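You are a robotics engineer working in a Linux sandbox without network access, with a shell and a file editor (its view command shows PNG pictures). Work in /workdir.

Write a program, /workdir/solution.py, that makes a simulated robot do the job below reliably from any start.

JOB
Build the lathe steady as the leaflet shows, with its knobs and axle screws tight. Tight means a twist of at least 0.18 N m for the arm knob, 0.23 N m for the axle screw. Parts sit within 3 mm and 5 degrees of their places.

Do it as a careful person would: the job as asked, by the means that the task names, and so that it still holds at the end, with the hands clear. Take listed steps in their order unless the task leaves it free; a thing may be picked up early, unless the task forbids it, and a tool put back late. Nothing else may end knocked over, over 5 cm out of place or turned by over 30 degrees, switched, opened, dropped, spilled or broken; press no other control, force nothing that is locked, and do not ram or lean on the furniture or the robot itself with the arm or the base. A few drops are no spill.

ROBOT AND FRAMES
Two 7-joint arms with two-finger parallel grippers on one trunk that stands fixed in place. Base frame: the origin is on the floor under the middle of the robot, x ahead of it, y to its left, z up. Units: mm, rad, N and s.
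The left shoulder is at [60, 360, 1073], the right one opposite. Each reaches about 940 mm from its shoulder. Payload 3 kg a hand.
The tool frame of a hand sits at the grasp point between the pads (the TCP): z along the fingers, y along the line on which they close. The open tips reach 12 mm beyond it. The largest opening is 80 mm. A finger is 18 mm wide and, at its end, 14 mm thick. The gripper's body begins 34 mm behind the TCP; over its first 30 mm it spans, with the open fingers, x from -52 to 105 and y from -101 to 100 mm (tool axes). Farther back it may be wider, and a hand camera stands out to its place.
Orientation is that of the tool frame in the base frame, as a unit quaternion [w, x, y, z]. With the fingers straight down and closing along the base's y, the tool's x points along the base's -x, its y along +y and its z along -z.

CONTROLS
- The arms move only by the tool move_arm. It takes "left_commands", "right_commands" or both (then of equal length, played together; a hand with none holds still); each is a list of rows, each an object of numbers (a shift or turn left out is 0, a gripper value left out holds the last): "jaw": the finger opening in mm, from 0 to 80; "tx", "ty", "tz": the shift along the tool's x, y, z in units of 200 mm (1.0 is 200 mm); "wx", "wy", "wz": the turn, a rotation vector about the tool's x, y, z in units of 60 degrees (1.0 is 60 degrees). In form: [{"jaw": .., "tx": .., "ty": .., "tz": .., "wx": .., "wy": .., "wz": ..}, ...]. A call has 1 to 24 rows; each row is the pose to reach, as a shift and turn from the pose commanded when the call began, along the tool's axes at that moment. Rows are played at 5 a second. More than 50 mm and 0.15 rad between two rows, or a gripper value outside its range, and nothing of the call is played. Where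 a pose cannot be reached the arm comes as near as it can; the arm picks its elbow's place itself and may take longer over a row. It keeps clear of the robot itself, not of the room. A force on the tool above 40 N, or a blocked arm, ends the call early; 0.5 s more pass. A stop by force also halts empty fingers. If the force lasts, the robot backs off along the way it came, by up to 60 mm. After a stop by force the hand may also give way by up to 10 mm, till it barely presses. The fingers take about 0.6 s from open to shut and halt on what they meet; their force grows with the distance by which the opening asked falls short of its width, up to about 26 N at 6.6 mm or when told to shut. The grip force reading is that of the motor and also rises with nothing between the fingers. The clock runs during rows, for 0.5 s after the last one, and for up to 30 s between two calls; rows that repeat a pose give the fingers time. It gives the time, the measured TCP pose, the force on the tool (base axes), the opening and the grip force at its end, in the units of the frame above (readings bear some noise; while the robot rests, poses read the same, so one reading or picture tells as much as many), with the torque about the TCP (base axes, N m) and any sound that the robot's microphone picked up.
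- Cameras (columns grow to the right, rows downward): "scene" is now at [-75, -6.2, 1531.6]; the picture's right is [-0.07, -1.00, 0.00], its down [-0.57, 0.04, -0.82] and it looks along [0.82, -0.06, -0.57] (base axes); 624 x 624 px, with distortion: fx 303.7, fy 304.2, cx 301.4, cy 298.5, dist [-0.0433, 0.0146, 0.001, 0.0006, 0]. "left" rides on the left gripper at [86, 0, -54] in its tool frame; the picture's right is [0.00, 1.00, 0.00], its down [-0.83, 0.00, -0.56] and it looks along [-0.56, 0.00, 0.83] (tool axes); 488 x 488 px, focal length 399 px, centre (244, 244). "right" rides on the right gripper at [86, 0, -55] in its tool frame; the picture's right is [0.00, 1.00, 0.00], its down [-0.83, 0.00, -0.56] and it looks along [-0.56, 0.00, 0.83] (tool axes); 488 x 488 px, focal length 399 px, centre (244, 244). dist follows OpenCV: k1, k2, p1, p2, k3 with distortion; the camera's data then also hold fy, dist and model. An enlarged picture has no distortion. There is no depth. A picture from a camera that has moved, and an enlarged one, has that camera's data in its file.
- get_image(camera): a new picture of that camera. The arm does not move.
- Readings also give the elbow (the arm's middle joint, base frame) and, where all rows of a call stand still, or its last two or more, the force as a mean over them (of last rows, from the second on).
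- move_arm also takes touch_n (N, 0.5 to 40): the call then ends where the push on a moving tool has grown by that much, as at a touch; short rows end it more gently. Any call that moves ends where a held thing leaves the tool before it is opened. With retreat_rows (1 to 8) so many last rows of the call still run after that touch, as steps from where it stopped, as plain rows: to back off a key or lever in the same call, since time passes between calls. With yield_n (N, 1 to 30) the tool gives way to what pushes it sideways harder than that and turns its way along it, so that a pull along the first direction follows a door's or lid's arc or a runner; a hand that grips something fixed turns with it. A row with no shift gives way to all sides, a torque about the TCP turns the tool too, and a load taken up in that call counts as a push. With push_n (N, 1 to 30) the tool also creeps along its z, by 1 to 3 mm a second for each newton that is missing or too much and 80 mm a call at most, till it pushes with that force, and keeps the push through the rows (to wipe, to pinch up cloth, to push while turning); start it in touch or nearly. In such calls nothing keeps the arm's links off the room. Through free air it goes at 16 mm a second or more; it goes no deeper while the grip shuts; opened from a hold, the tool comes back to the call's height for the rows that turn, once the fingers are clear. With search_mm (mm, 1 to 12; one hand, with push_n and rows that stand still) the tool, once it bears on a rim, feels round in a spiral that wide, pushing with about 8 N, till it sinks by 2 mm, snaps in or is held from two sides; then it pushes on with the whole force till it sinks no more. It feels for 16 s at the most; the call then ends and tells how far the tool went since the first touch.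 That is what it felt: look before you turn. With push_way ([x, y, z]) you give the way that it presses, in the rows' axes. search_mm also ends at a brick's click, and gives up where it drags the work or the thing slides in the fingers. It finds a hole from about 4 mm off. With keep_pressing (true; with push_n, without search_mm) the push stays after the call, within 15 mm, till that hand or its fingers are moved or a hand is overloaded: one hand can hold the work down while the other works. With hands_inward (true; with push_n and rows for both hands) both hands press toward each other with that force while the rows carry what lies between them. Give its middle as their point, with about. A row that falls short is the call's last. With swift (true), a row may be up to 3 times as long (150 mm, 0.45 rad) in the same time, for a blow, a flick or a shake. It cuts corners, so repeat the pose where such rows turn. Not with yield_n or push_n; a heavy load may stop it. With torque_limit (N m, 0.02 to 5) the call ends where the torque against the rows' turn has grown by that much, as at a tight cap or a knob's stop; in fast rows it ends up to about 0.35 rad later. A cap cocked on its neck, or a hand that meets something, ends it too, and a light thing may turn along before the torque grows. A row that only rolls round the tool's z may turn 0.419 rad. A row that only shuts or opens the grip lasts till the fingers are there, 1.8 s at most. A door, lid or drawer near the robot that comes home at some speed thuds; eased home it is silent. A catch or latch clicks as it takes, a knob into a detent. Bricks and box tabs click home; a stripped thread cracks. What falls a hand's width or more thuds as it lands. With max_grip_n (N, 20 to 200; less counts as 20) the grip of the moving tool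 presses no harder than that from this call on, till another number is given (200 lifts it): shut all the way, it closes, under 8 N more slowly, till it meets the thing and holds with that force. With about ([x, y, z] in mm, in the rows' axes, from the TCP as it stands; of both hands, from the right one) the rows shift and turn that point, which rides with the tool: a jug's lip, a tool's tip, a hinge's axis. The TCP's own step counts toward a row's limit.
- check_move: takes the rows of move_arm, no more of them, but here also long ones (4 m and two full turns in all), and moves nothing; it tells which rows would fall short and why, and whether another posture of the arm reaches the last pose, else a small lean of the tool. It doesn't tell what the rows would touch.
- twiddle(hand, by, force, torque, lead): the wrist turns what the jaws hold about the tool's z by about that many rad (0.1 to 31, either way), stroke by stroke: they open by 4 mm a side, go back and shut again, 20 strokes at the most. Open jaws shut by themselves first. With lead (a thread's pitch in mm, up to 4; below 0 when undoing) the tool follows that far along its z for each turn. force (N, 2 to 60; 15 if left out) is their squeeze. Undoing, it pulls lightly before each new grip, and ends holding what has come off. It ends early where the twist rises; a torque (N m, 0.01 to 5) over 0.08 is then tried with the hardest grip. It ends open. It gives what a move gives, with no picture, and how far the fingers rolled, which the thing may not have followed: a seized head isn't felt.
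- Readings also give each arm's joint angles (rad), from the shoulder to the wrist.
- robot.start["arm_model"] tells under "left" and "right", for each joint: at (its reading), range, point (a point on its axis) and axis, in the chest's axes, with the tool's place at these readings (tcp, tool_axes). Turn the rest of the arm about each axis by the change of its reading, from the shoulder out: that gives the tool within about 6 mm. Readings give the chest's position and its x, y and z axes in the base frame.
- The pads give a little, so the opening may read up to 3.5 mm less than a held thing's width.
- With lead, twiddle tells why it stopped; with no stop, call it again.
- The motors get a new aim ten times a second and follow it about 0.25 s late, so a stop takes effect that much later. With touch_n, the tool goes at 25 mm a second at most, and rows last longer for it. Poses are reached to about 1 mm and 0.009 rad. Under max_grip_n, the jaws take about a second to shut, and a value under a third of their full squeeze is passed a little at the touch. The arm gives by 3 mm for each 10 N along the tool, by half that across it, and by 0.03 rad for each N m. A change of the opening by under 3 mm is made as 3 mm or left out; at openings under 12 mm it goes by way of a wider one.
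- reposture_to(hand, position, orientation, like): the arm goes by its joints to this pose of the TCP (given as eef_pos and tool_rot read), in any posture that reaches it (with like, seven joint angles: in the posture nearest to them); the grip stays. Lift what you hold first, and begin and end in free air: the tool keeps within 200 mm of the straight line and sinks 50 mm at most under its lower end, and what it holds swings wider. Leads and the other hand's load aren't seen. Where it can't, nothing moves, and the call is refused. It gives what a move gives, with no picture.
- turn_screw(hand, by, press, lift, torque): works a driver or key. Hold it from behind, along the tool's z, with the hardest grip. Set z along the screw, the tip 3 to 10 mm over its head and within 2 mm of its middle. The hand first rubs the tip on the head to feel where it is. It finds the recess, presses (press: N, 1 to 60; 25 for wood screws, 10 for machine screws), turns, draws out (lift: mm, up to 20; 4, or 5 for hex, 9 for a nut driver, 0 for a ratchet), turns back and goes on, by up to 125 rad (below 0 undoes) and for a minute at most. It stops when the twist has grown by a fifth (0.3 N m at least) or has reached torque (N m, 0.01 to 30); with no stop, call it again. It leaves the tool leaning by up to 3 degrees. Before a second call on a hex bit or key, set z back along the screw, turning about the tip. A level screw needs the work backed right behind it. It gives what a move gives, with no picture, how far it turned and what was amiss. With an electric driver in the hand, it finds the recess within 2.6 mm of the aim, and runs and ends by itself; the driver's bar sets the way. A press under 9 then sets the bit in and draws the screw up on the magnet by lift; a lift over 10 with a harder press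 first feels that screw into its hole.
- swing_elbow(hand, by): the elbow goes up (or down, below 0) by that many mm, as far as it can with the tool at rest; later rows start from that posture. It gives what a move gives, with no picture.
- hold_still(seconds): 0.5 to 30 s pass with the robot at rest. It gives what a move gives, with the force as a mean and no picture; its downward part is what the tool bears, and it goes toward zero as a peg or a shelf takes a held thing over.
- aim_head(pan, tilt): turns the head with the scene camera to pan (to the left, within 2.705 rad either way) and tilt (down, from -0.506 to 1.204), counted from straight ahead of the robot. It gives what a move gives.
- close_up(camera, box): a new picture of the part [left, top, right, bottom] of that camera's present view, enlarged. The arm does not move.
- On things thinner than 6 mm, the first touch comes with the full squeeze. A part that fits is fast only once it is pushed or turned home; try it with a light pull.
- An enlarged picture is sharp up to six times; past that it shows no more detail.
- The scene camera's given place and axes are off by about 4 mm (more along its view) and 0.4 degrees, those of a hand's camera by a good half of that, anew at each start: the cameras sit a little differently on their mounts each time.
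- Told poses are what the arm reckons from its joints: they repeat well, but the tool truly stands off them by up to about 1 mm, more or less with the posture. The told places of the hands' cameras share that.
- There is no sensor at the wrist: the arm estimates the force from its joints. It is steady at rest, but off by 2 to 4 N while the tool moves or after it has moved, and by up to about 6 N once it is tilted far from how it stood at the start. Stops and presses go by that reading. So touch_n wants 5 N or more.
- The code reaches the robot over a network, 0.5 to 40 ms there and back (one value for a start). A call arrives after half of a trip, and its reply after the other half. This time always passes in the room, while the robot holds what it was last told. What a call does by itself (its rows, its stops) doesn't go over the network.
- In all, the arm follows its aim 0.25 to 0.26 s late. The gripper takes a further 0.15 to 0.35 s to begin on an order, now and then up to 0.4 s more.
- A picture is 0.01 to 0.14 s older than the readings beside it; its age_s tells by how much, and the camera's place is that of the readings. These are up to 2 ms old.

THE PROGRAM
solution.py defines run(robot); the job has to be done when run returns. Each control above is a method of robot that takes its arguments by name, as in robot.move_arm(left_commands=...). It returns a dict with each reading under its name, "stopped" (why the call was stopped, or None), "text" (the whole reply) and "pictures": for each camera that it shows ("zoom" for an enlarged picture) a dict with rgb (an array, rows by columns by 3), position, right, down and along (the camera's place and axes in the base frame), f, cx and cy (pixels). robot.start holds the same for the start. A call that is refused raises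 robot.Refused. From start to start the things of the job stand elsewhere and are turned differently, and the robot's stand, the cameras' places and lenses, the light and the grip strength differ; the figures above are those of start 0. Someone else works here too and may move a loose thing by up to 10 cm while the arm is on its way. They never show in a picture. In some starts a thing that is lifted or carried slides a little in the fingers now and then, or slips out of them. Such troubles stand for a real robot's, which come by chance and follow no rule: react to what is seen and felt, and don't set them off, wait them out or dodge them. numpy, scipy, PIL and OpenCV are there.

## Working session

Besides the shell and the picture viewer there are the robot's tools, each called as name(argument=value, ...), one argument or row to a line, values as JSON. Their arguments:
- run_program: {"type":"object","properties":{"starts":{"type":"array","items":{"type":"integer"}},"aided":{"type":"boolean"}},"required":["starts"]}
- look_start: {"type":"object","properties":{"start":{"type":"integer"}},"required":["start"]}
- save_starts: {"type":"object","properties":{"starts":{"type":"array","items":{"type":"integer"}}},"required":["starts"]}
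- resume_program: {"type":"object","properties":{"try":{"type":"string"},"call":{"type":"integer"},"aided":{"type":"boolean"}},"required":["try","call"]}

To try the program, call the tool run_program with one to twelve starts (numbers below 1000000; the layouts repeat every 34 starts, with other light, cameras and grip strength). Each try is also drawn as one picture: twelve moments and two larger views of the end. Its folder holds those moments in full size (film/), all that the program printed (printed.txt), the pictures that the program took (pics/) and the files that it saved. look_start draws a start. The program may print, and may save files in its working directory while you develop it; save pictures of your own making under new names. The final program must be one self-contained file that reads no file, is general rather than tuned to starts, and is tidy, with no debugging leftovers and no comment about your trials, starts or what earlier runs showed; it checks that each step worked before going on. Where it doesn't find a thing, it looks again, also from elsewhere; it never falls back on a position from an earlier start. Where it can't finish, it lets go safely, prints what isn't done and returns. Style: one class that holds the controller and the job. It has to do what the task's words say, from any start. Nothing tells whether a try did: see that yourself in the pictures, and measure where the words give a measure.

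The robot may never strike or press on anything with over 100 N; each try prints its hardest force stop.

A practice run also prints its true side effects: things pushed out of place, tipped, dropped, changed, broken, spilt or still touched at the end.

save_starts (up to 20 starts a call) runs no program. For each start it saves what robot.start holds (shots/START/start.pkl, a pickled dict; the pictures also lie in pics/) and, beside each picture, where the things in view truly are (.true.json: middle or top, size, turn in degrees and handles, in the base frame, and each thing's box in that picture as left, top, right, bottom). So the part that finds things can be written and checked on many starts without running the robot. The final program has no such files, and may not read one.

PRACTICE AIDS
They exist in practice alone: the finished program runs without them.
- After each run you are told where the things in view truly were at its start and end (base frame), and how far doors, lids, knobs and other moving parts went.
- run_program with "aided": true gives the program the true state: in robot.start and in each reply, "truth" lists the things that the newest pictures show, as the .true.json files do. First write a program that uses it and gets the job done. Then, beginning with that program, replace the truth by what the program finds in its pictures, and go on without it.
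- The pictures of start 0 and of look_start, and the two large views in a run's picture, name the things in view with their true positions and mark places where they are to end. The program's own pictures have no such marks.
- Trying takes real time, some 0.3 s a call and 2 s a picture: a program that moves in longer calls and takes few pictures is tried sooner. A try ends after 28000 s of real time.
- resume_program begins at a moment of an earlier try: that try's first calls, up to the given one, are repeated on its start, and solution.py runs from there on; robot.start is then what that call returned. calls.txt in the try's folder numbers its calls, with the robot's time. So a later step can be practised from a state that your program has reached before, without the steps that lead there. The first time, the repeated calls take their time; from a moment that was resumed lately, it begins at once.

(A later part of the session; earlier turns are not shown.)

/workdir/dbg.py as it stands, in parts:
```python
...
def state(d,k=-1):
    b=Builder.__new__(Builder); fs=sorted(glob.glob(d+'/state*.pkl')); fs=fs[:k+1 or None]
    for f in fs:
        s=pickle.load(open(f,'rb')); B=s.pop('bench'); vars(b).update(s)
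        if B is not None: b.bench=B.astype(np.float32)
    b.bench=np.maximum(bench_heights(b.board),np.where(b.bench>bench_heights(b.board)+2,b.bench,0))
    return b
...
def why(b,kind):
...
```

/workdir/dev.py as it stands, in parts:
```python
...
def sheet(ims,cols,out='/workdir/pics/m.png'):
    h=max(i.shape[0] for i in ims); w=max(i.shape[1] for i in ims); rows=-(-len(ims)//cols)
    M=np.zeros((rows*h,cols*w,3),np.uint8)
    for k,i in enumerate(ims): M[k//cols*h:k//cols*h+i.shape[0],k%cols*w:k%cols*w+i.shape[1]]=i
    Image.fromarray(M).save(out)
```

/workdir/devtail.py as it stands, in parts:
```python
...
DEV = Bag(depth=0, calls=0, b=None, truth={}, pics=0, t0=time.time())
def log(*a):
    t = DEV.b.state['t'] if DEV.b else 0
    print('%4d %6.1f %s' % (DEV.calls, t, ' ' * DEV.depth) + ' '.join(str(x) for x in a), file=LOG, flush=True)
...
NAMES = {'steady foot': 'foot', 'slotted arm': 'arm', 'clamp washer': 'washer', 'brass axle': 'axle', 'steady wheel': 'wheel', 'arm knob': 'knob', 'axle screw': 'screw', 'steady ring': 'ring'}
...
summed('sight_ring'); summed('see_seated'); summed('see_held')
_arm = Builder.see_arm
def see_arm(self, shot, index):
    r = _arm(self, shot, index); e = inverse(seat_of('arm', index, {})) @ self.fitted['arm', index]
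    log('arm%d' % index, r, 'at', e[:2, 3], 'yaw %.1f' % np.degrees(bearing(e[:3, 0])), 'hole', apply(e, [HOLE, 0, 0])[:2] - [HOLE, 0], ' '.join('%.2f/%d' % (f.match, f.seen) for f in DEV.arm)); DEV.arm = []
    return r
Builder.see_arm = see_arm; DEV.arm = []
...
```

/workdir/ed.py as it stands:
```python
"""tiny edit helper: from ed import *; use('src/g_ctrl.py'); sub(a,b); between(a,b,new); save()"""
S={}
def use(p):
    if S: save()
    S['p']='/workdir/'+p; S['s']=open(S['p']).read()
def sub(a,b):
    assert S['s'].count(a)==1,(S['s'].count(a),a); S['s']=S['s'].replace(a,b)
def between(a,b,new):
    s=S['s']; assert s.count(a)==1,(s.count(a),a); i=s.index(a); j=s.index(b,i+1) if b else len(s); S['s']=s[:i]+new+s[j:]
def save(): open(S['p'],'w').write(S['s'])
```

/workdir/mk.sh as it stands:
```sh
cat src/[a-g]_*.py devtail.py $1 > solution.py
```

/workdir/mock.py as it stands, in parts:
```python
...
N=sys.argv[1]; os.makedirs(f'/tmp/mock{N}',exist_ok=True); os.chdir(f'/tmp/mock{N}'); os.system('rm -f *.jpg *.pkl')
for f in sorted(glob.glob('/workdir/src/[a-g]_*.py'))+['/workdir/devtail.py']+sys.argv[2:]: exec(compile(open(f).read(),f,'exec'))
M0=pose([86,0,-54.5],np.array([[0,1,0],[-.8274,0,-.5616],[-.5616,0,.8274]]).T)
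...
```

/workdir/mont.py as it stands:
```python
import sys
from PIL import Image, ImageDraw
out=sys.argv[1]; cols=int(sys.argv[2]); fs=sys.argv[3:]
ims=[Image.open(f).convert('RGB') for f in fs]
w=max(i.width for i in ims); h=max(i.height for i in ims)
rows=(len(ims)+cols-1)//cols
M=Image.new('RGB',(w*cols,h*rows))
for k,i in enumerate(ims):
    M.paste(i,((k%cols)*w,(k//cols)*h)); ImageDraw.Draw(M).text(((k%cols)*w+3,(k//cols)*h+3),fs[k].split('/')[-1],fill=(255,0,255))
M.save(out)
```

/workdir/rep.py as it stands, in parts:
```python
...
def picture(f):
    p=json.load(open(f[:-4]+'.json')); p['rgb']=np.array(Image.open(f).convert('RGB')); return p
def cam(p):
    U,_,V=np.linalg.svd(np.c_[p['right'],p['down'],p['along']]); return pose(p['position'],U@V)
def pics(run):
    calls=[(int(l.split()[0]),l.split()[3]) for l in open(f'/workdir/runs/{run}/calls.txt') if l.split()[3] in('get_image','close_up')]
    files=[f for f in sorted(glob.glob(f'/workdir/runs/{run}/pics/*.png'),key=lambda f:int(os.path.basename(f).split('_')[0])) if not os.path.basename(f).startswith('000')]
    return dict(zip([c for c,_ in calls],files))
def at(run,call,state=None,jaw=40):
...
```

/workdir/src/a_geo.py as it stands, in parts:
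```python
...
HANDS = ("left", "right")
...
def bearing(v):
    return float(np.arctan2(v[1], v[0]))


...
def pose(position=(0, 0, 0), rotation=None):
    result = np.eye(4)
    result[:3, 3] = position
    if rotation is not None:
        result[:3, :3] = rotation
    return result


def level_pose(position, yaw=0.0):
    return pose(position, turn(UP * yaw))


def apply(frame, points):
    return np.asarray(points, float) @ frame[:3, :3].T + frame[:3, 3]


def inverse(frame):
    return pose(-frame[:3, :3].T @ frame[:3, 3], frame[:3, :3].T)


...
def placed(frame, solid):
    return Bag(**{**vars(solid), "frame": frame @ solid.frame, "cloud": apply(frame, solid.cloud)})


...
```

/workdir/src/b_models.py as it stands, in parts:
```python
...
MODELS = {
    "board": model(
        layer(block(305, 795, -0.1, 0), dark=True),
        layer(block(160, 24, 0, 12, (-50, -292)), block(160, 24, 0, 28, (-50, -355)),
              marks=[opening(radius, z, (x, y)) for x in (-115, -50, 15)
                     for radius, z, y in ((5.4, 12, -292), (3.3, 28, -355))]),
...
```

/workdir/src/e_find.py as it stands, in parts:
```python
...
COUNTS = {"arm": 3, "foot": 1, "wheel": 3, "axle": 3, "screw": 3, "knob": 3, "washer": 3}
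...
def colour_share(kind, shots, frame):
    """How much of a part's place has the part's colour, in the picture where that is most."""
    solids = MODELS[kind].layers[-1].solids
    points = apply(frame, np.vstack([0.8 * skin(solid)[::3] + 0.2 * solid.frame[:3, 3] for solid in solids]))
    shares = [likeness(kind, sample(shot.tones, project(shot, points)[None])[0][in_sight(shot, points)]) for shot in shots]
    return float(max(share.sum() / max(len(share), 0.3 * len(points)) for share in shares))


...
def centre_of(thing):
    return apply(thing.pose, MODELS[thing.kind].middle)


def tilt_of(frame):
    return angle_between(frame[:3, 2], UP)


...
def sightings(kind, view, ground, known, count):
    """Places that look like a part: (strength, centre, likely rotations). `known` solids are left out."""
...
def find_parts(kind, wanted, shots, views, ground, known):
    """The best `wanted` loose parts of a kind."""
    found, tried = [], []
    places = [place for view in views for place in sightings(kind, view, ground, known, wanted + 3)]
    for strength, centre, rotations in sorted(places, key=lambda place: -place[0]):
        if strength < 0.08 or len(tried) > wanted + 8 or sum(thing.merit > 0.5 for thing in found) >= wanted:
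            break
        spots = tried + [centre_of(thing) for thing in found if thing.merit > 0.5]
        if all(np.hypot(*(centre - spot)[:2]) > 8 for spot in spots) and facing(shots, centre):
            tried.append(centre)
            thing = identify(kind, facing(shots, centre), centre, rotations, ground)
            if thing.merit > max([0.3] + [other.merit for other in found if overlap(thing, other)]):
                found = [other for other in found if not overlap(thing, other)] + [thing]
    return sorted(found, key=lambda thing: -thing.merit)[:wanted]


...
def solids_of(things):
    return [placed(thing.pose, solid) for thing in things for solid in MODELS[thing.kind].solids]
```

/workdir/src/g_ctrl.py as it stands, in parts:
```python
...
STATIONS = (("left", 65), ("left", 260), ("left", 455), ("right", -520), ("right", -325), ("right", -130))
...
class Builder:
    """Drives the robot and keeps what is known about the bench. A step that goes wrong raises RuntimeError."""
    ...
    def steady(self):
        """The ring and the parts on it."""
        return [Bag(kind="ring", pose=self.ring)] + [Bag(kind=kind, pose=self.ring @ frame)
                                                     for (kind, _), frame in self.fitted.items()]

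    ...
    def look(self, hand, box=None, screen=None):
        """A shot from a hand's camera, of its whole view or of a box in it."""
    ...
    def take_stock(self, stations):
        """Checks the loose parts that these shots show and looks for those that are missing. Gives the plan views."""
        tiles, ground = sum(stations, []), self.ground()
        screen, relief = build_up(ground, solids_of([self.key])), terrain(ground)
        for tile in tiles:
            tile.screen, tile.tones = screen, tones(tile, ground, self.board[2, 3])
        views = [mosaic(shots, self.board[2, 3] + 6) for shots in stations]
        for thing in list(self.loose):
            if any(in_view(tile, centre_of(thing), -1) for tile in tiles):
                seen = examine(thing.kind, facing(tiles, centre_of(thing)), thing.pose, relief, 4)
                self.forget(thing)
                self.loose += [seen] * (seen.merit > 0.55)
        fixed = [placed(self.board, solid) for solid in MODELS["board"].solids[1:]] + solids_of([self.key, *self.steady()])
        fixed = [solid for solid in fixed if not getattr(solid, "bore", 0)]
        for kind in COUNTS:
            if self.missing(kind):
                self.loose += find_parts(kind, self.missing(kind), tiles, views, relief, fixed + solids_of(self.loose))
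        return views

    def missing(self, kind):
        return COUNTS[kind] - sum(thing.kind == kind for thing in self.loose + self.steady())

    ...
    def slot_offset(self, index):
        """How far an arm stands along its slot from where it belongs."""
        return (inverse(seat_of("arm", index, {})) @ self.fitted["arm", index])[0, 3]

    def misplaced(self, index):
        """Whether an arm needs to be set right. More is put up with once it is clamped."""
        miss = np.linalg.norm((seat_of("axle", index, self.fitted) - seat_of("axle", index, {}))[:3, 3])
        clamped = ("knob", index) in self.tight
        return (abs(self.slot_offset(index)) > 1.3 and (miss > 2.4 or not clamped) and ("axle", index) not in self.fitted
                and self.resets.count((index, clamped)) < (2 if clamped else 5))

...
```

```bash
cd /workdir && cat > /tmp/e1.py <<'EOF'
from ed import *
use('src/g_ctrl.py')
sub("abs(self.slot_offset(index)) > 1.3 and (miss > 2.4 or not clamped)", "abs(self.slot_offset(index)) > 1.5 and (miss > 2.6 or not clamped)")
use('devtail.py')
sub("DEV.arm = []\n    return r", "DEV.arm = []; true_seats(self)\n    return r")
sub("_arm = Builder.see_arm", '''def true_seats(b):
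    T = DEV.truth.get('things', []) if isinstance(DEV.truth, dict) else DEV.truth
    ring = [t for t in T if isinstance(t, dict) and t.get('name') == 'steady ring']
    if not ring: return
    c = np.array(ring[0]['centre'][:2]) + 12.5 * b.ring[:2, 0]; R = level_pose([*c, b.ring[2, 3]], bearing(b.ring[:3, 0]))
    near = [(NAMES[t['name']], apply(inverse(R), t['centre'])) for t in T if t.get('name') in NAMES and t is not ring[0]]
    log('TRUE ring d', c - b.ring[:2, 3], *['%s r%.1f a%.1f z%.0f;' % (k, np.hypot(*p[:2]), np.degrees(bearing(p)), p[2]) for k, p in near if np.hypot(*p[:2]) < 140 and k in ('arm', 'axle', 'knob', 'screw')])
_arm = Builder.see_arm''')
save()
EOF
python3 /tmp/e1.py; ./mk.sh; cat mocks.sh; cat mock.py | head -150; (./mocks.sh 15 16 11 17 4 13 12 14 > /tmp/mocks.out 2>&1 &)
```

```text
export OMP_NUM_THREADS=1
echo "$@" | tr ' ' '\n' | xargs -P2 -I{} sh -c 'timeout 500 python3 mock.py {} > /tmp/o{}.txt 2>&1'
for n in "$@"; do echo "== $n relays $(grep -c 'idx None' /tmp/mock$n/log.txt)"; grep -E "MOCK (COL|UNR)|!!|END|Trace|Error" /tmp/mock$n/log.txt | cut -c1-200 | awk "!s[\$1]++" | head -${MAXL:-6}; tail -3 /tmp/o$n.txt | grep -v -E "Setback|built|Not done|Giving"; done
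"""offline mock: python3 mock.py N [tail]"""
import sys,os,glob,pickle
N=sys.argv[1]; os.makedirs(f'/tmp/mock{N}',exist_ok=True); os.chdir(f'/tmp/mock{N}'); os.system('rm -f *.jpg *.pkl')
for f in sorted(glob.glob('/workdir/src/[a-g]_*.py'))+['/workdir/devtail.py']+sys.argv[2:]: exec(compile(open(f).read(),f,'exec'))
M0=pose([86,0,-54.5],np.array([[0,1,0],[-.8274,0,-.5616],[-.5616,0,.8274]]).T)
COL=dict(board=[(108,116,116),(228,205,180),(228,205,180)],ring=[(238,222,205),(135,98,85),(190,190,190)],arm=[(232,165,135)],foot=[(228,200,140)],washer=[(240,240,240)],knob=[(190,160,80),(45,45,50)],axle=[(200,170,70)],wheel=[(235,130,65)],screw=[(15,15,15)],key=[(30,30,30),(60,110,200)])
def pad_edges(shot,mount): return []
class Robot:
    class Refused(Exception): pass
    def __init__(s,S):
        s.board=S.board; s.ring=S.ring; s.key=S.key; s.things=[*S.things,S.key]; s.t=0; s.rng=np.random.default_rng(0)
        s.T={'left':tool_pose([585,112,1073],0),'right':tool_pose([526,-287,994],0)}; s.jaw={h:80. for h in HANDS}; s.held={h:None for h in HANDS}; s.on={}
        s.bench=bench_heights(s.board); s.start=s.reply(); s.start['pictures']={h:s.render(h) for h in HANDS}
    def reply(s,stopped=None,**k):
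        r=dict(t=s.t,stopped=stopped,text='',**k)
        for h in HANDS:
            r[h+'_eef_pos']=s.T[h][:3,3].round(1).tolist(); r[h+'_tool_rot']=np.roll(Rotation.from_matrix(s.T[h][:3,:3]).as_quat(),1).round(4).tolist()
            r[h+'_gripper_width']=s.jaw[h]; r[h+'_joint angles']=[0]*6+[float(posture(h,s.T[h])[2])]; r[h+'_wrist_force']=[0,0,0]
        return r
    def render(s,h,box=None):
        box=box or [0,0,488,488]; k=488/(box[2]-box[0]); assert 0<=box[0]<box[2]<=488 and 0<=box[1]<box[3]<=488,box
        c=Bag(frame=s.T[h]@M0,f=399*k*2,centre=(244-np.array(box[:2]))*k*2-.5); im=np.full((976,976,3),(226,216,214),np.uint8); items=[]
        for t in [Bag(kind='board',pose=s.board),s.ring,*s.things]:
            for part,col in zip(MODELS[t.kind].layers,COL[t.kind]):
                for so in part.solids:
                    P=apply(t.pose,so.cloud); items.append((P[:,2].max()-(14 if t.kind=='ring' and so.half[0]<5 else 0),P,col))
                    if t.kind=='ring' and so.half[0]<5: Q=P.copy(); Q[:,2]=np.maximum(Q[:,2],Q[:,2].max()-6); items.append((P[:,2].max(),Q,col))
                top=max(i[0] for i in items[-len(part.solids):])
                for P,n in part.marks:
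                    P=apply(t.pose,P)
                    if (c.frame[:3,3]-P[0])@(t.pose[:3,:3]@n)>0: items.append((top+.01,P,COL['board'][0] if t.kind=='ring' else (40,35,30)))
        for b in finger_blocks(s.jaw[h]-1): items.append((1e4,apply(s.T[h],b.cloud),(128,128,128)))
        for _,P,col in sorted(items,key=lambda i:i[0]):
            if ((P-c.frame[:3,3])@c.frame[:3,2]).min()<5:
                if P[:,2].max()>s.board[2,3]+1: continue
                G=np.stack(np.meshgrid(np.linspace(0,1,41),np.linspace(0,1,41)),-1).reshape(-1,2); P=P[0]+G[:,:1]*(P[1]-P[0])+G[:,1:]*(P[3]-P[0]); P=P[((P-c.frame[:3,3])@c.frame[:3,2])>30]
                if not len(P): continue
            u=project(c,P)
            if np.abs(u).max()>2900:
                H=u[hull(u)].astype(np.float32); a,u=cv2.intersectConvexConvex(H,np.float32([[-50,-50],[1030,-50],[1030,1030],[-50,1030]]))
                if u is None: continue
                u=u[:,0]
            paint(im,u,col)
        im=cv2.resize(im,(488,488),interpolation=cv2.INTER_AREA); im=np.clip(im+s.rng.normal(0,1.5,im.shape),0,255).astype(np.uint8); F=c.frame
        return dict(rgb=im,position=F[:3,3],right=F[:3,0],down=F[:3,1],along=F[:3,2],f=399*k,cx=(244-box[0])*k,cy=(244-box[1])*k)
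    def get_image(s,camera): return s.reply(pictures={camera:s.render(camera)})
    def close_up(s,camera,box): return s.reply(pictures={'zoom':s.render(camera,box)})
    def reposture_to(s,hand,position,orientation,like): s.T[hand]=pose(position,Rotation.from_quat(np.roll(orientation,-1)).as_matrix()); return s.reply()
    def swing_elbow(s,hand,by): return s.reply()
    def twiddle(s,hand,**k): s.t+=15; s.drop(hand); s.jaw[hand]=35.; return s.reply('the twist at the wrist rose to the torque asked for')
    def turn_screw(s,hand,**k):
        tip=s.key.pose[:3,3]; t=min([t for t in s.things if t.kind=='screw'],key=lambda t:np.linalg.norm(apply(t.pose,UP*42)-tip)); log('MOCK tip',tip-apply(t.pose,UP*42))
        d=min(2.,t.pose[2,3]-s.ring.pose[2,3]-18.5); t.pose=shifted(t.pose,-UP*d); s.on[id(t)]=(t,inverse(s.ring.pose)@t.pose); s.t+=55
        return s.reply('the twist has grown' if d<2 else None,turned=d*6.28)
    def seats(s,kind): return [s.ring.pose@seat_of(kind,i,{}) for i in range(COUNTS[kind])]
    def drop(s,h):
        if not s.held[h]: return
        t=s.held[h][0]; s.held[h]=None
        if t.kind in('ring','key'): log('MOCK drop',t.kind,desc(t.pose)); return
        for F in s.seats(t.kind):
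            e=(t.pose-F)[:3,3]
            if np.hypot(*e[:2])<3 and e[2]<HOLDS[t.kind].entry:
                if t.kind!='knob' and e[2]>4: log('MOCK seat',t.kind,e,'tilt %.1f'%np.degrees(tilt_of(t.pose)))
                t.pose=shifted(nearest_twin(t.kind,F,t.pose) if t.kind!='knob' else level_pose(F[:3,3],bearing(t.pose[:3,0])),UP*(max(0,e[2]) if t.kind=='knob' else np.clip(e[2],0,THREAD_START.get(t.kind,0)))); s.on[id(t)]=(t,inverse(s.ring.pose)@t.pose); return
        F=t.pose; t.pose=lowered(t.kind,levelled(t.kind,F),terrain(s.bench)); log('MOCK rest',t.kind,'fall %.1f'%(F-t.pose)[2,3],'tilt %.1f'%np.degrees(tilt_of(F)))
    def move_arm(s,left_commands=None,right_commands=None,**k):
        h,rows=('left',left_commands) if left_commands else ('right',right_commands); assert 0<len(rows)<=24
        import json; json.dumps([rows,k]); A=last=s.T[h]; frames=[]
        for r in rows:
            F=A@pose([200*r.get(a,0) for a in ROW_KEYS[:3]],turn([deg(60)*r.get(a,0) for a in ROW_KEYS[3:]])); D=inverse(last)@F; w=turn_vector(D[:3,:3])
            if np.linalg.norm(D[:3,3])>50 or np.linalg.norm(w)>(.419 if np.hypot(*w[:2])<1e-6 else .15) or not 0<=r.get('jaw',0)<=80: raise s.Refused('row too long %s %s'%(D[:3,3],w))
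            frames.append(F); last=F
        busy=[x[0] for x in s.held.values() if x]; busy+=[u for u,_ in s.on.values()] if any(b is s.ring for b in busy) else []; H=build_up(s.bench,solids_of([t for t in [s.ring,*s.things] if not any(t is b for b in busy)])); hit=0; stop=None
        for r,F in zip(rows,frames):
            s.t+=.2; st,bend,q,tw=posture(h,F)
            if st>716 or tw>2.5 and bend>.45 or abs(q-posture(h,s.T[h])[2])>3 or abs(q-ROLL_MIDDLE)>ROLL_RANGE: log('MOCK UNREACHABLE',tdesc(F),st,q,tw)
            step=(F-s.T[h])[:3,3]; s.T[h]=F
            if s.jaw[h]==0 and abs(step[2])<.3 and 0<np.linalg.norm(step)<5:
                for t in s.things:
                    if headroom(build_up(np.zeros(MAP_SIZE,np.float32),solids_of([t])),F,fingers(0,0))<-1: t.pose=shifted(t.pose,step*[1,1,0]); t.pose=lowered(t.kind,t.pose,terrain(s.bench)); log('MOCK pushed',t.kind,centre_of(t))
                continue
            if s.held[h]:
                t,G=s.held[h]; t.pose=F@G
                if t.kind=='ring':
                    for u,Q in s.on.values(): u.pose=t.pose@Q
                if t.kind=='knob' and 'torque_limit' in k and t.pose[2,3]<s.ring.pose[2,3]+39.05: stop='the torque grew'; break
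            if r.get('jaw',1)>0 and 'jaw' in r: s.drop(h); s.jaw[h]=r['jaw']
            elif 'jaw' in r and s.jaw[h]==0: pass
            elif 'jaw' in r and not s.held[h]:
                w=s.jaw[h]/2; s.jaw[h]=0.
                for t in [*s.things,s.ring]:
                    P=apply(inverse(F)@t.pose,MODELS[t.kind].skin); P=P[(np.abs(P[:,0])<9)&(P[:,2]<12)&(P[:,2]>-6)&(np.abs(P[:,1])<w)]
                    if len(P) and np.ptp(P[:,1])>2:
                        G=inverse(F)@t.pose
                        if t.kind!='ring': G[1,3]-=(P[:,1].max()+P[:,1].min())/2
                        s.held[h]=(t,G); s.jaw[h]=(58 if t.kind=='ring' else round(np.ptp(P[:,1]),1))-1; s.on.pop(id(t),0); break
                continue
            if r.get('jaw',1)==0: continue
            m=headroom(H,F,np.vstack([HAND,fingers(s.jaw[h]+2,s.jaw[h]+2)]))
            if m<-.3 and not s.held[h] and r.get('jaw',0): continue
            hit=min(hit,m)
        if hit<-.3: log('MOCK COLLISION %.1f'%hit,tdesc(s.T[h]))
        s.t+=.5; return s.reply(stop)
run(Robot(pickle.load(open(f'/workdir/pics/scene{N}.pkl','rb'))))
```

```bash
cd /workdir && grep -A9 "stock:" runs/026_start18/log.txt | head -12 | cut -c1-260; grep -n -A8 -E "^(start|layout)? ?18\b" all_truth.txt | head -30; sed -n 1,3p all_truth.txt | cut -c1-300
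```

```text
  48   70.2  stock: ring [755.3 -62.8 749.4] tilt0.0>0 yaw-90.0 key [ 865.2 -339.6  751.8] tilt2.3>-133 yaw89.9 missing {'screw': 1, 'knob': 1}
  48   70.2      arm [694 275 755] t0 m1.00; [755 275 755] t0 m0.98; [617 283 757] t8 m0.85;
  48   70.2      foot [851 205 764] t0 m0.98;
  48   70.2      wheel [ 689 -272  758] t0 m0.95; [ 723 -445  758] t0 m0.89; [ 813 -459  756] t25 m0.88;
  48   70.2      axle [ 601 -398  764] t0 m0.83; [ 789 -362  764] t0 m0.77; [ 620 -440  764] t0 m0.69;
  48   70.2      screw [ 620 -283  756] t79 m0.83; [ 816 -267  756] t80 m0.74;
  48   70.2      knob [618 382 751] t0 m0.86; [638 191 760] t0 m0.74;
  48   70.2      washer [768 118 754] t0 m0.99; [606 136 754] t0 m0.93; [918 193 750] t26 m0.92;
  48   70.2 >add arm
  48   70.2  <plan PLAN idx None cost 6.9 | arm [754.6 274.8 749.4] tilt0.0>126 yaw-90.1 m0.98 | pick left [754.6 276.3 764.8] yaw-90 lean9>-90 g(9, 0)[-1.5  0.  15.4] open44 | put left [665.8 121.2 766.8] yaw-120 lean9>-120 g(9, 0)[-1.5  0.  15.4] open44 
--- 0
   arm knob [882.0, 332.0, 760.0] yaw -11.0 tilt 0 [749.0, 771.0] 
   axle screw [790.0, -481.0, 746.0] yaw 155.0 tilt 80 [730.0, 762.0] 
```

```bash
cd /workdir && awk '/^--- 18/{f=1} /^--- 19/{f=0} f' all_truth.txt | grep -E "knob|screw"; python3 mont.py pics/m.png 8 $(ls runs/026_start18/pics/*zoom.png | sort -V | head -24); python3 -c "
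from PIL import Image
im=Image.open('/workdir/pics/m.png'); print(im.size); im.resize((im.width//2,im.height//2),Image.LANCZOS).save('/workdir/pics/m.png')"
```

```text
   arm knob [618.0, 382.0, 751.0] yaw -62.0 tilt 0 [740.0, 762.0] 
   axle screw [620.0, -283.0, 755.0] yaw 178.0 tilt 79 [740.0, 770.0] 
(3904, 1464)
```

View /workdir/pics/m.png

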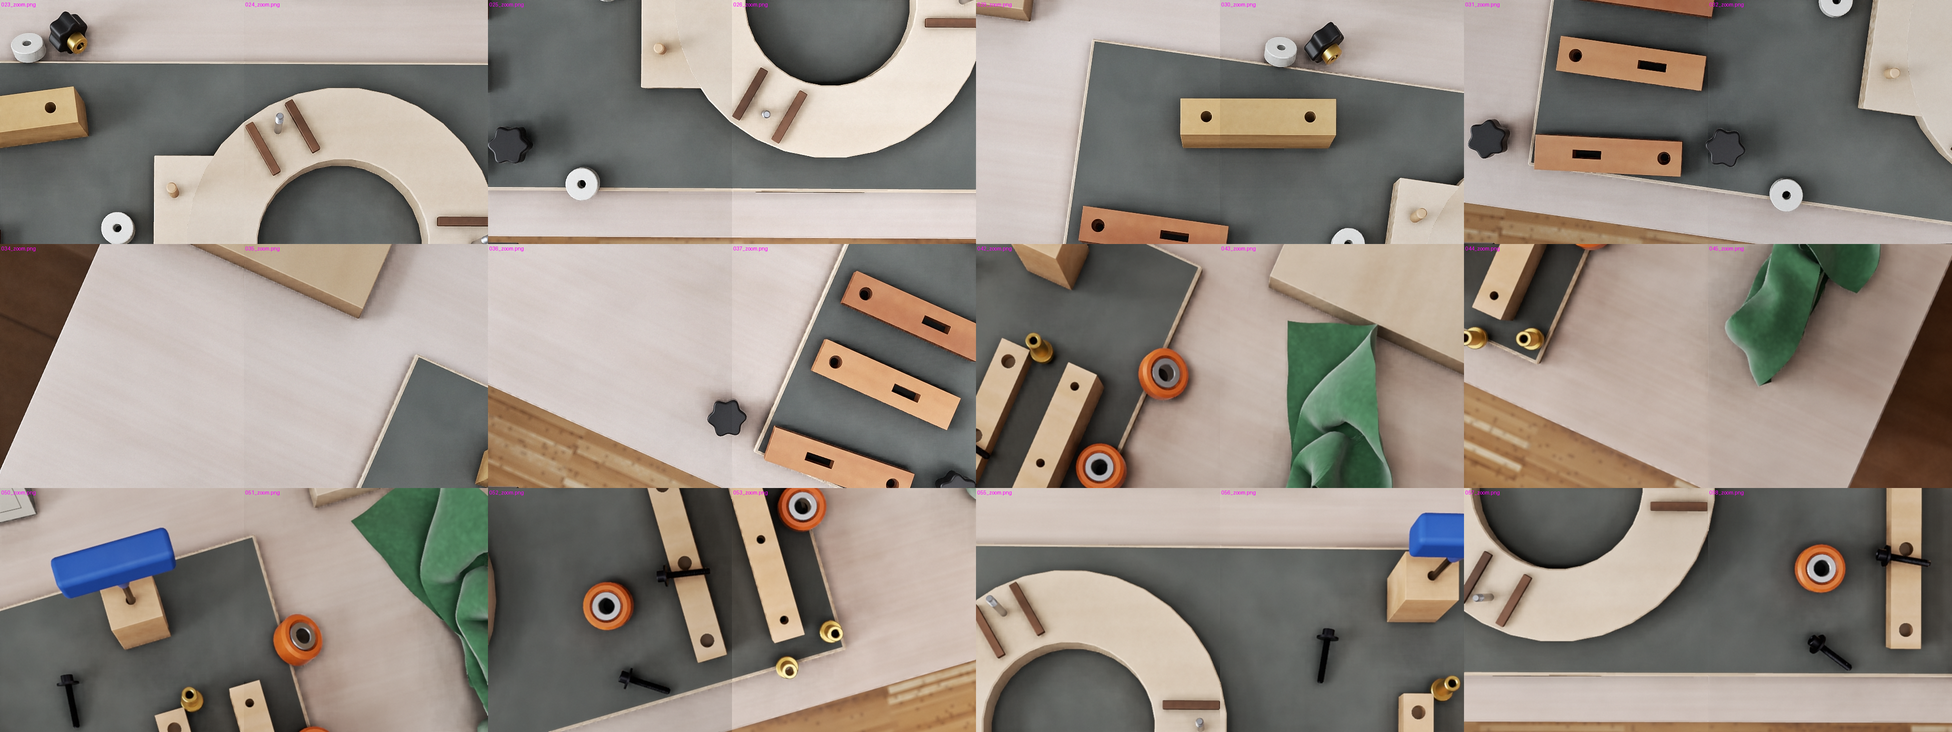

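```bash
cd /workdir && cat >> rep.py <<'EOF'
def survey(run, first=18, state=None):
    """the Builder after the survey, and the stations of tiles"""
    P=pics(run); calls=[c for c in P if c>=first and 'zoom' in P[c]][:24]
    b=at(run,calls[0],state or int(sorted(glob.glob(f'/workdir/runs/{run}/state*.pkl'))[0][-8:-4])); tiles=[]
    starts={h:picture(f'/workdir/runs/{run}/pics/000_{h}.png') for h in HANDS}
    for k,c in enumerate(calls):
        hand=STATIONS[k//4][0]; p=picture(P[c])
        T=cam(p)@inverse(pose([86,0,-54.5],np.array([[0,1,0],[-.829,0,-.559],[-.559,0,.829]]).T))
        b.tool=lambda hand:T; b.jaw=lambda hand:80; b.call=lambda *a,**k:{'pictures':{'zoom':p}}
        tiles.append(b.look(hand,[0,0,1,1]))
    return b,[tiles[i:i+4] for i in range(0,24,4)]
EOF
cat > /tmp/t2.py <<'EOF'
exec(open('/workdir/rep.py').read())
b,st=survey(sys.argv[1])
_id=identify
def identify(kind,shots,centre,rot,ground):
    r=_id(kind,shots,centre,rot,ground); print('   identify',kind,centre.round(),'->',centre_of(r).round(),'tilt %d m%.2f'%(np.degrees(tilt_of(r.pose)),r.merit),'col %.2f'%colour_share(kind,shots,r.pose)); return r
b.loose=[t for t in b.loose if t.kind not in sys.argv[2:]]
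views=b.take_stock(st)
for t in b.loose:
    if t.kind in sys.argv[2:]: print(t.kind,centre_of(t).round(),round(t.merit,2))
EOF
python3 /tmp/t2.py 026_start18 screw knob; cat /tmp/mocks.out
```

```text
   identify screw [ 818. -265.  756.] -> [ 816. -265.  756.] tilt 80 m0.78 col 0.71
   identify screw [ 620. -281.  756.] -> [ 620. -280.  756.] tilt 79 m0.84 col 0.76
   identify screw [ 804. -265.  756.] -> [ 816. -265.  756.] tilt 79 m0.70 col 0.71
   identify screw [ 832. -267.  756.] -> [ 819. -265.  756.] tilt 80 m0.38 col 0.67
   identify screw [ 617. -260.  756.] -> [ 618. -261.  756.] tilt 77 m0.00 col 0.59
   identify screw [ 630. -269.  756.] -> [ 621. -279.  756.] tilt 80 m0.44 col 0.56
   identify screw [ 639. -280.  756.] -> [ 638. -281.  756.] tilt 91 m0.00 col 0.54
   identify screw [689. -66. 756.] -> [690. -65. 773.] tilt 82 m0.00 col 0.28
   identify screw [631. 184. 756.] -> [635. 183. 754.] tilt 83 m0.00 col 0.38
   identify screw [ 612. -293.  756.] -> [ 619. -281.  756.] tilt 79 m0.82 col 0.77
   identify screw [649. 192. 756.] -> [648. 192. 757.] tilt 69 m0.00 col 0.53
   identify screw [691. -80. 756.] -> [693. -81. 774.] tilt 84 m0.00 col 0.24
   identify knob [615. 380. 752.] -> [616. 382. 752.] tilt 0 m0.86 col 0.95
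   identify knob [ 692. -434.  760.] -> [ 692. -433.  758.] tilt 5 m0.00 col 0.79
   identify knob [ 751. -432.  760.] -> [ 749. -434.  761.] tilt 17 m0.00 col 0.68
   identify knob [639. 186. 760.] -> [637. 192. 761.] tilt 0 m0.77 col 0.99
   identify knob [637. 200. 760.] -> [636. 195. 763.] tilt 53 m0.56 col 0.99
   identify knob [937. 159. 752.] -> [932. 160. 753.] tilt 80 m0.00 col 0.57
   identify knob [ 700. -313.  760.] -> [ 696. -317.  760.] tilt 12 m0.00 col 0.64
   identify knob [ 644. -434.  760.] -> [ 644. -430.  780.] tilt 58 m0.00 col 0.76
   identify knob [712. -25. 760.] -> [712. -25. 769.] tilt 18 m0.00 col 0.61
   identify knob [705. -37. 760.] -> [703. -37. 767.] tilt 7 m0.00 col 0.59
   identify knob [929. 167. 752.] -> [930. 163. 755.] tilt 89 m0.69 col 0.68
screw [ 620. -280.  756.] 0.84
screw [ 816. -265.  756.] 0.78
knob [616. 382. 752.] 0.86
knob [637. 192. 761.] 0.77
knob [930. 163. 755.] 0.69
```

```bash
cd /workdir && cat > /tmp/e1.py <<'EOF'
from ed import *
use('src/g_ctrl.py')
between('        fixed = [placed(self.board, solid) for solid in MODELS["board"].solids[1:]]', '        return views', '''        fixed = [solid for solid in solids_of([self.key, *self.steady()]) if not getattr(solid, "bore", 0)]
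        racks = [placed(self.board, solid) for solid in MODELS["board"].solids[1:]]
        for (known, least), kind in product(((fixed + racks, 0.5), (fixed, 0.3)), COUNTS):
            if self.missing(kind):
                found = find_parts(kind, self.missing(kind), tiles, views, relief, known + solids_of(self.loose))
                self.loose += [thing for thing in found if thing.merit > least]
''')
use('src/e_find.py')
sub("sightings(kind, view, ground, known, wanted + 3)]", "sightings(kind, view, ground, known, wanted + 6)]")
sub("len(tried) > wanted + 8 or", "len(tried) > wanted + 12 or")
save()
EOF
python3 /tmp/e1.py; time python3 /tmp/t2.py 026_start18 screw knob; cat /tmp/mocks.out
```

```text
   identify screw [ 818. -265.  756.] -> [ 816. -265.  756.] tilt 80 m0.78 col 0.71
   identify screw [ 620. -281.  756.] -> [ 620. -280.  756.] tilt 79 m0.84 col 0.76
   identify screw [ 804. -265.  756.] -> [ 816. -265.  756.] tilt 79 m0.70 col 0.71
   identify screw [ 832. -267.  756.] -> [ 819. -265.  756.] tilt 80 m0.38 col 0.67
   identify screw [ 617. -260.  756.] -> [ 618. -261.  756.] tilt 77 m0.00 col 0.59
   identify screw [ 630. -269.  756.] -> [ 621. -279.  756.] tilt 80 m0.44 col 0.56
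   identify screw [ 639. -280.  756.] -> [ 638. -281.  756.] tilt 91 m0.00 col 0.54
   identify screw [689. -66. 756.] -> [690. -65. 773.] tilt 82 m0.00 col 0.28
   identify screw [ 635. -256.  756.] -> [ 636. -259.  756.] tilt 80 m0.00 col 0.58
   identify screw [693. -59. 756.] -> [690. -59. 774.] tilt 79 m0.17 col 0.31
   identify screw [631. 184. 756.] -> [635. 183. 754.] tilt 83 m0.00 col 0.38
   identify screw [701. -33. 756.] -> [697. -32. 773.] tilt 80 m0.14 col 0.26
   identify screw [ 612. -293.  756.] -> [ 619. -281.  756.] tilt 79 m0.82 col 0.77
   identify screw [649. 192. 756.] -> [648. 192. 757.] tilt 69 m0.00 col 0.53
   identify screw [691. -80. 756.] -> [693. -81. 774.] tilt 84 m0.00 col 0.24
   identify screw [643. 166. 756.] -> [645. 163. 756.] tilt 75 m0.00 col 0.39
   identify knob [615. 380. 752.] -> [616. 382. 752.] tilt 0 m0.86 col 0.95
   identify knob [ 692. -434.  760.] -> [ 692. -433.  758.] tilt 5 m0.00 col 0.79
   identify knob [ 751. -432.  760.] -> [ 749. -434.  761.] tilt 17 m0.00 col 0.68
   identify knob [639. 186. 760.] -> [637. 192. 761.] tilt 0 m0.77 col 0.99
   identify knob [637. 200. 760.] -> [636. 195. 763.] tilt 53 m0.56 col 0.99
   identify knob [937. 159. 752.] -> [932. 160. 753.] tilt 80 m0.00 col 0.57
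   identify knob [ 700. -313.  760.] -> [ 696. -317.  760.] tilt 12 m0.00 col 0.64
   identify knob [ 644. -434.  760.] -> [ 644. -430.  780.] tilt 58 m0.00 col 0.76
   identify knob [712. -25. 760.] -> [712. -25. 769.] tilt 18 m0.00 col 0.61
   identify knob [705. -37. 760.] -> [703. -37. 767.] tilt 7 m0.00 col 0.59
   identify knob [929. 167. 752.] -> [930. 163. 755.] tilt 89 m0.69 col 0.68
   identify screw [ 696. -334.  768.] -> [ 697. -337.  765.] tilt 87 m0.64 col 0.61
screw [ 620. -280.  756.] 0.84
screw [ 816. -265.  756.] 0.78
knob [616. 382. 752.] 0.86
knob [637. 192. 761.] 0.77
knob [930. 163. 755.] 0.69
screw [ 697. -337.  765.] 0.64
real	0m40.914s
user	0m29.611s
sys	0m0.164s
```

```bash
cd /workdir && sleep 420; cat /tmp/mocks.out; pgrep -fa mock.py; cat dbg.py
```

```text
== 15 relays 10
 816 1443.0 END undone [] real 93 cpu 75
== 16 relays 7
 760 1343.2 END undone [] real 86 cpu 69
== 11 relays 9
 558  875.6   !! plan RuntimeError('no wheel can be taken as it lies')
 661 1030.4   !! plan RuntimeError('no screw can be taken as it lies')
 677 1055.6   !! plan RuntimeError('no screw can be taken as it lies')
 693 1081.6   !! plan RuntimeError('no screw can be taken as it lies')
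 709 1107.6   !! plan RuntimeError('no screw can be taken as it lies')
 725 1133.6   !! plan RuntimeError('no screw can be taken as it lies')
== 17 relays 3
 204  301.1   !! plan RuntimeError('no washer can be taken as it lies')
 220  325.9   !! plan RuntimeError('no washer can be taken as it lies')
 236  351.9   !! plan RuntimeError('no washer can be taken as it lies')
 252  377.9   !! plan RuntimeError('no washer can be taken as it lies')
 268  403.9   !! plan RuntimeError('no washer can be taken as it lies')
 284  429.9   !! plan RuntimeError('no washer can be taken as it lies')
== 4 relays 9
 561  895.7   !! plan RuntimeError('no wheel can be taken as it lies')
 581  920.3   !! plan RuntimeError('no wheel can be taken as it lies')
 601  947.1   !! plan RuntimeError('no wheel can be taken as it lies')
 621  973.9   !! plan RuntimeError('no wheel can be taken as it lies')
 641 1000.7   !! plan RuntimeError('no wheel can be taken as it lies')
 661 1027.5   !! plan RuntimeError('no wheel can be taken as it lies')
== 13 relays 12
 389  620.8   !! pick RuntimeError('the knob is not in the fingers')
 630  981.9   !! pick RuntimeError('the screw is not in the fingers')
 892 1558.1 END undone [] real 96 cpu 96
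== 12 relays 7
 761 1351.3 END undone [] real 70 cpu 69
== 14 relays 11
 832 1466.0 END undone [] real 72 cpu 72
exec(open('/workdir/dev.py').read())
import pickle,time
np.set_printoptions(precision=2,suppress=True,linewidth=220)
def state(d,k=-1):
    b=Builder.__new__(Builder); fs=sorted(glob.glob(d+'/state*.pkl')); fs=fs[:k+1 or None]
    for f in fs:
        s=pickle.load(open(f,'rb')); B=s.pop('bench'); vars(b).update(s)
        if B is not None: b.bench=B.astype(np.float32)
    b.bench=np.maximum(bench_heights(b.board),np.where(b.bench>bench_heights(b.board)+2,b.bench,0))
    return b
def top(b,c,r=90,k=2):
    H=b.heights(); x,y=(c[:2]-MAP_CORNER).astype(int); P=H[x-r:x+r,y-r:y+r][::-1,::-1]
    return cv2.resize(cv2.applyColorMap(np.clip((P-735)*5,0,255).astype(np.uint8),cv2.COLORMAP_TURBO)[...,::-1],None,fx=k,fy=k,interpolation=0)
def why(b,kind):
    ims=[]
    for t in [t for t in b.loose if t.kind==kind]:
        room=margins(b.heights(t)); P=b.picks(t,lambda h:grips(kind),room)
        print(kind,centre_of(t),'tilt %.0f>%.0f'%(np.degrees(tilt_of(t.pose)),np.degrees(bearing(t.pose[:3,2]))),{h:sorted({p.grip.family for p in v.values()}) for h,v in P.items()})
        ims.append(top(b,centre_of(t)))
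    room=margins(b.heights())
    for i in range(COUNTS[kind]):
        if (kind,i) not in b.fitted:
            F=b.ring@seat_of(kind,i,b.fitted); print('  seat',i,F[:3,3],{h:len(stances(h,twins(kind,F),grips(kind,True),room)) for h in HANDS})
    return ims
```

```bash
cd /workdir && sed -i 's/b.picks(t,lambda h:grips(kind),room)/b.picks(t,grips(kind),room)/' dbg.py && cat > /tmp/t3.py <<'EOF'
exec(open('/workdir/dbg.py').read())
ims=[]
for n,k in ((11,'screw'),(17,'washer'),(4,'wheel')):
    b=state(f'/tmp/mock{n}'); print('scene',n); ims+=why(b,k)
sheet(ims,4)
EOF
python3 /tmp/t3.py; for n in 11 17 4; do echo == $n; grep -E "<plan|!!" /tmp/mock$n/log.txt | tail -9 | cut -c1-330; done
```

```text
scene 11
screw [ 655.31 -433.12  755.96] tilt 80>174 {}
screw [ 731.27 -430.09  756.06] tilt 80>-8 {}
  seat 1 [ 752.85 -107.96  768.02] {'left': 40, 'right': 40}
  seat 2 [ 687.98 -140.7   768.02] {'left': 40, 'right': 40}
scene 17
washer [592.94 -95.13 750.23] tilt 28>-179 {}
  seat 2 [ 625.77 -137.48  778.82] {'left': 2, 'right': 2}
scene 4
wheel [ 816.3  -420.36  757.9 ] tilt 0>-4 {}
  seat 2 [ 677.74 -171.34  784.26] {'left': 0, 'right': 3}
== 11
 577  907.2  <plan PLAN idx None cost 14.9 | wheel [ 620.  -421.7  749.2] tilt0.0>156 yaw1.1 m0.73 | pick right [ 614.  -421.9  766.2] yaw1 lean0>-23 g(0, 0)[-6.  0. 17.] open43 | put right [ 689.7 -332.8  769.2] yaw29 lean0>53 g(0, 0)[-6.  0. 17.] open54 
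 591  925.2  <plan PLAN idx 2 cost 3.6 | wheel [ 695.  -329.8  749.2] tilt0.0>79 yaw30.0 m0.73 | pick right [ 695.  -329.8  766.2] yaw30 lean0>-100 g(0, 0)[ 0.  0. 17.] open54 | put right [ 688.  -140.5  801.5] yaw41 lean0>23 g(0, 0)[ 0.  0. 17.] open54 
 607  943.8  <plan PLAN idx 0 cost 6.5 | screw [ 809.6 -499.4  743.4] tilt80.0>-98 yaw-56.9 m1.00 | pick right [ 806.1 -522.1  756. ] yaw81 lean17>81 g(-63, 0)[ 8.5  0.  24.8] open21 | put right [ 746.3 -188.4  819.2] yaw-108 lean63>71 g(-63, 0)[ 8.5  0.  24.8] open21 
 661 1030.4   !! plan RuntimeError('no screw can be taken as it lies')
 677 1055.6   !! plan RuntimeError('no screw can be taken as it lies')
 693 1081.6   !! plan RuntimeError('no screw can be taken as it lies')
 709 1107.6   !! plan RuntimeError('no screw can be taken as it lies')
 725 1133.6   !! plan RuntimeError('no screw can be taken as it lies')
 741 1159.6   !! plan RuntimeError('no screw can be taken as it lies')
== 17
 155  233.4  <plan PLAN idx 0 cost 4.1 | washer [707.6  65.6 748.9] tilt0.0>-1 yaw1.9 m1.00 | pick right [707.6  65.6 762.4] yaw61 lean0>178 g(0, 0)[ 0.   0.  13.5] open42 | put right [ 776.6 -235.9  792.3] yaw26 lean0>-117 g(0, 0)[ 0.   0.  13.5] open42 
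 172  253.5  <plan PLAN idx None cost 9.0 | washer [598.8  71.1 748. ] tilt37.8>-179 yaw-128.0 m0.87 | pick right [590.4  71.1 756.9] yaw-179 lean46>0 g(-9, 0)[ 1.2  0.  12.2] open38 | put right [635.8  70.6 764.1] yaw75 lean9>-105 g(-9, 0)[ 1.2  0.  12.2] open42 
 188  278.9  <plan PLAN idx 1 cost 5.1 | washer [635.6  69.4 748.9] tilt0.0>-144 yaw75.0 m0.87 | pick right [635.6  69.4 762.4] yaw-29 lean0>35 g(0, 0)[ 0.   0.  13.5] open42 | put right [786.3 -56.2 792.3] yaw41 lean0>-84 g(0, 0)[ 0.   0.  13.5] open42 
 204  301.1   !! plan RuntimeError('no washer can be taken as it lies')
 220  325.9   !! plan RuntimeError('no washer can be taken as it lies')
 236  351.9   !! plan RuntimeError('no washer can be taken as it lies')
 252  377.9   !! plan RuntimeError('no washer can be taken as it lies')
 268  403.9   !! plan RuntimeError('no washer can be taken as it lies')
 284  429.9   !! plan RuntimeError('no washer can be taken as it lies')
== 4
 531  857.1  <plan PLAN idx 1 cost 4.7 | wheel [ 648.5 -472.8  748.9] tilt0.0>168 yaw-4.0 m0.99 | pick right [ 648.5 -472.8  765.9] yaw86 lean0>-11 g(0, 0)[ 0.  0. 17.] open54 | put right [ 742.5 -138.5  801.2] yaw41 lean0>27 g(0, 0)[ 0.  0. 17.] open54 
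 547  877.7   <plan_clearing PLAN idx None cost 16.5 | screw [ 844.6 -370.6  752.1] tilt80.0>-174 yaw-139.2 m1.00 | pick right [ 812.9 -374.6  767.7] yaw4 lean6>104 g(-81, 2)[ 9.9  0.  34.2] open22 | put right [ 685.4 -335.9  770.8] yaw29 lean1>-150 g(-81, 2)[ 9.9  0.  34.2] open33 
 547  877.7  <plan PLAN idx None cost 16.5 | screw [ 844.6 -370.6  752.1] tilt80.0>-174 yaw-139.2 m1.00 | pick right [ 812.9 -374.6  767.7] yaw4 lean6>104 g(-81, 2)[ 9.9  0.  34.2] open22 | put right [ 685.4 -335.9  770.8] yaw29 lean1>-150 g(-81, 2)[ 9.9  0.  34.2] open33 
 561  895.7   !! plan RuntimeError('no wheel can be taken as it lies')
 581  920.3   !! plan RuntimeError('no wheel can be taken as it lies')
 601  947.1   !! plan RuntimeError('no wheel can be taken as it lies')
 621  973.9   !! plan RuntimeError('no wheel can be taken as it lies')
 641 1000.7   !! plan RuntimeError('no wheel can be taken as it lies')
 661 1027.5   !! plan RuntimeError('no wheel can be taken as it lies')
```

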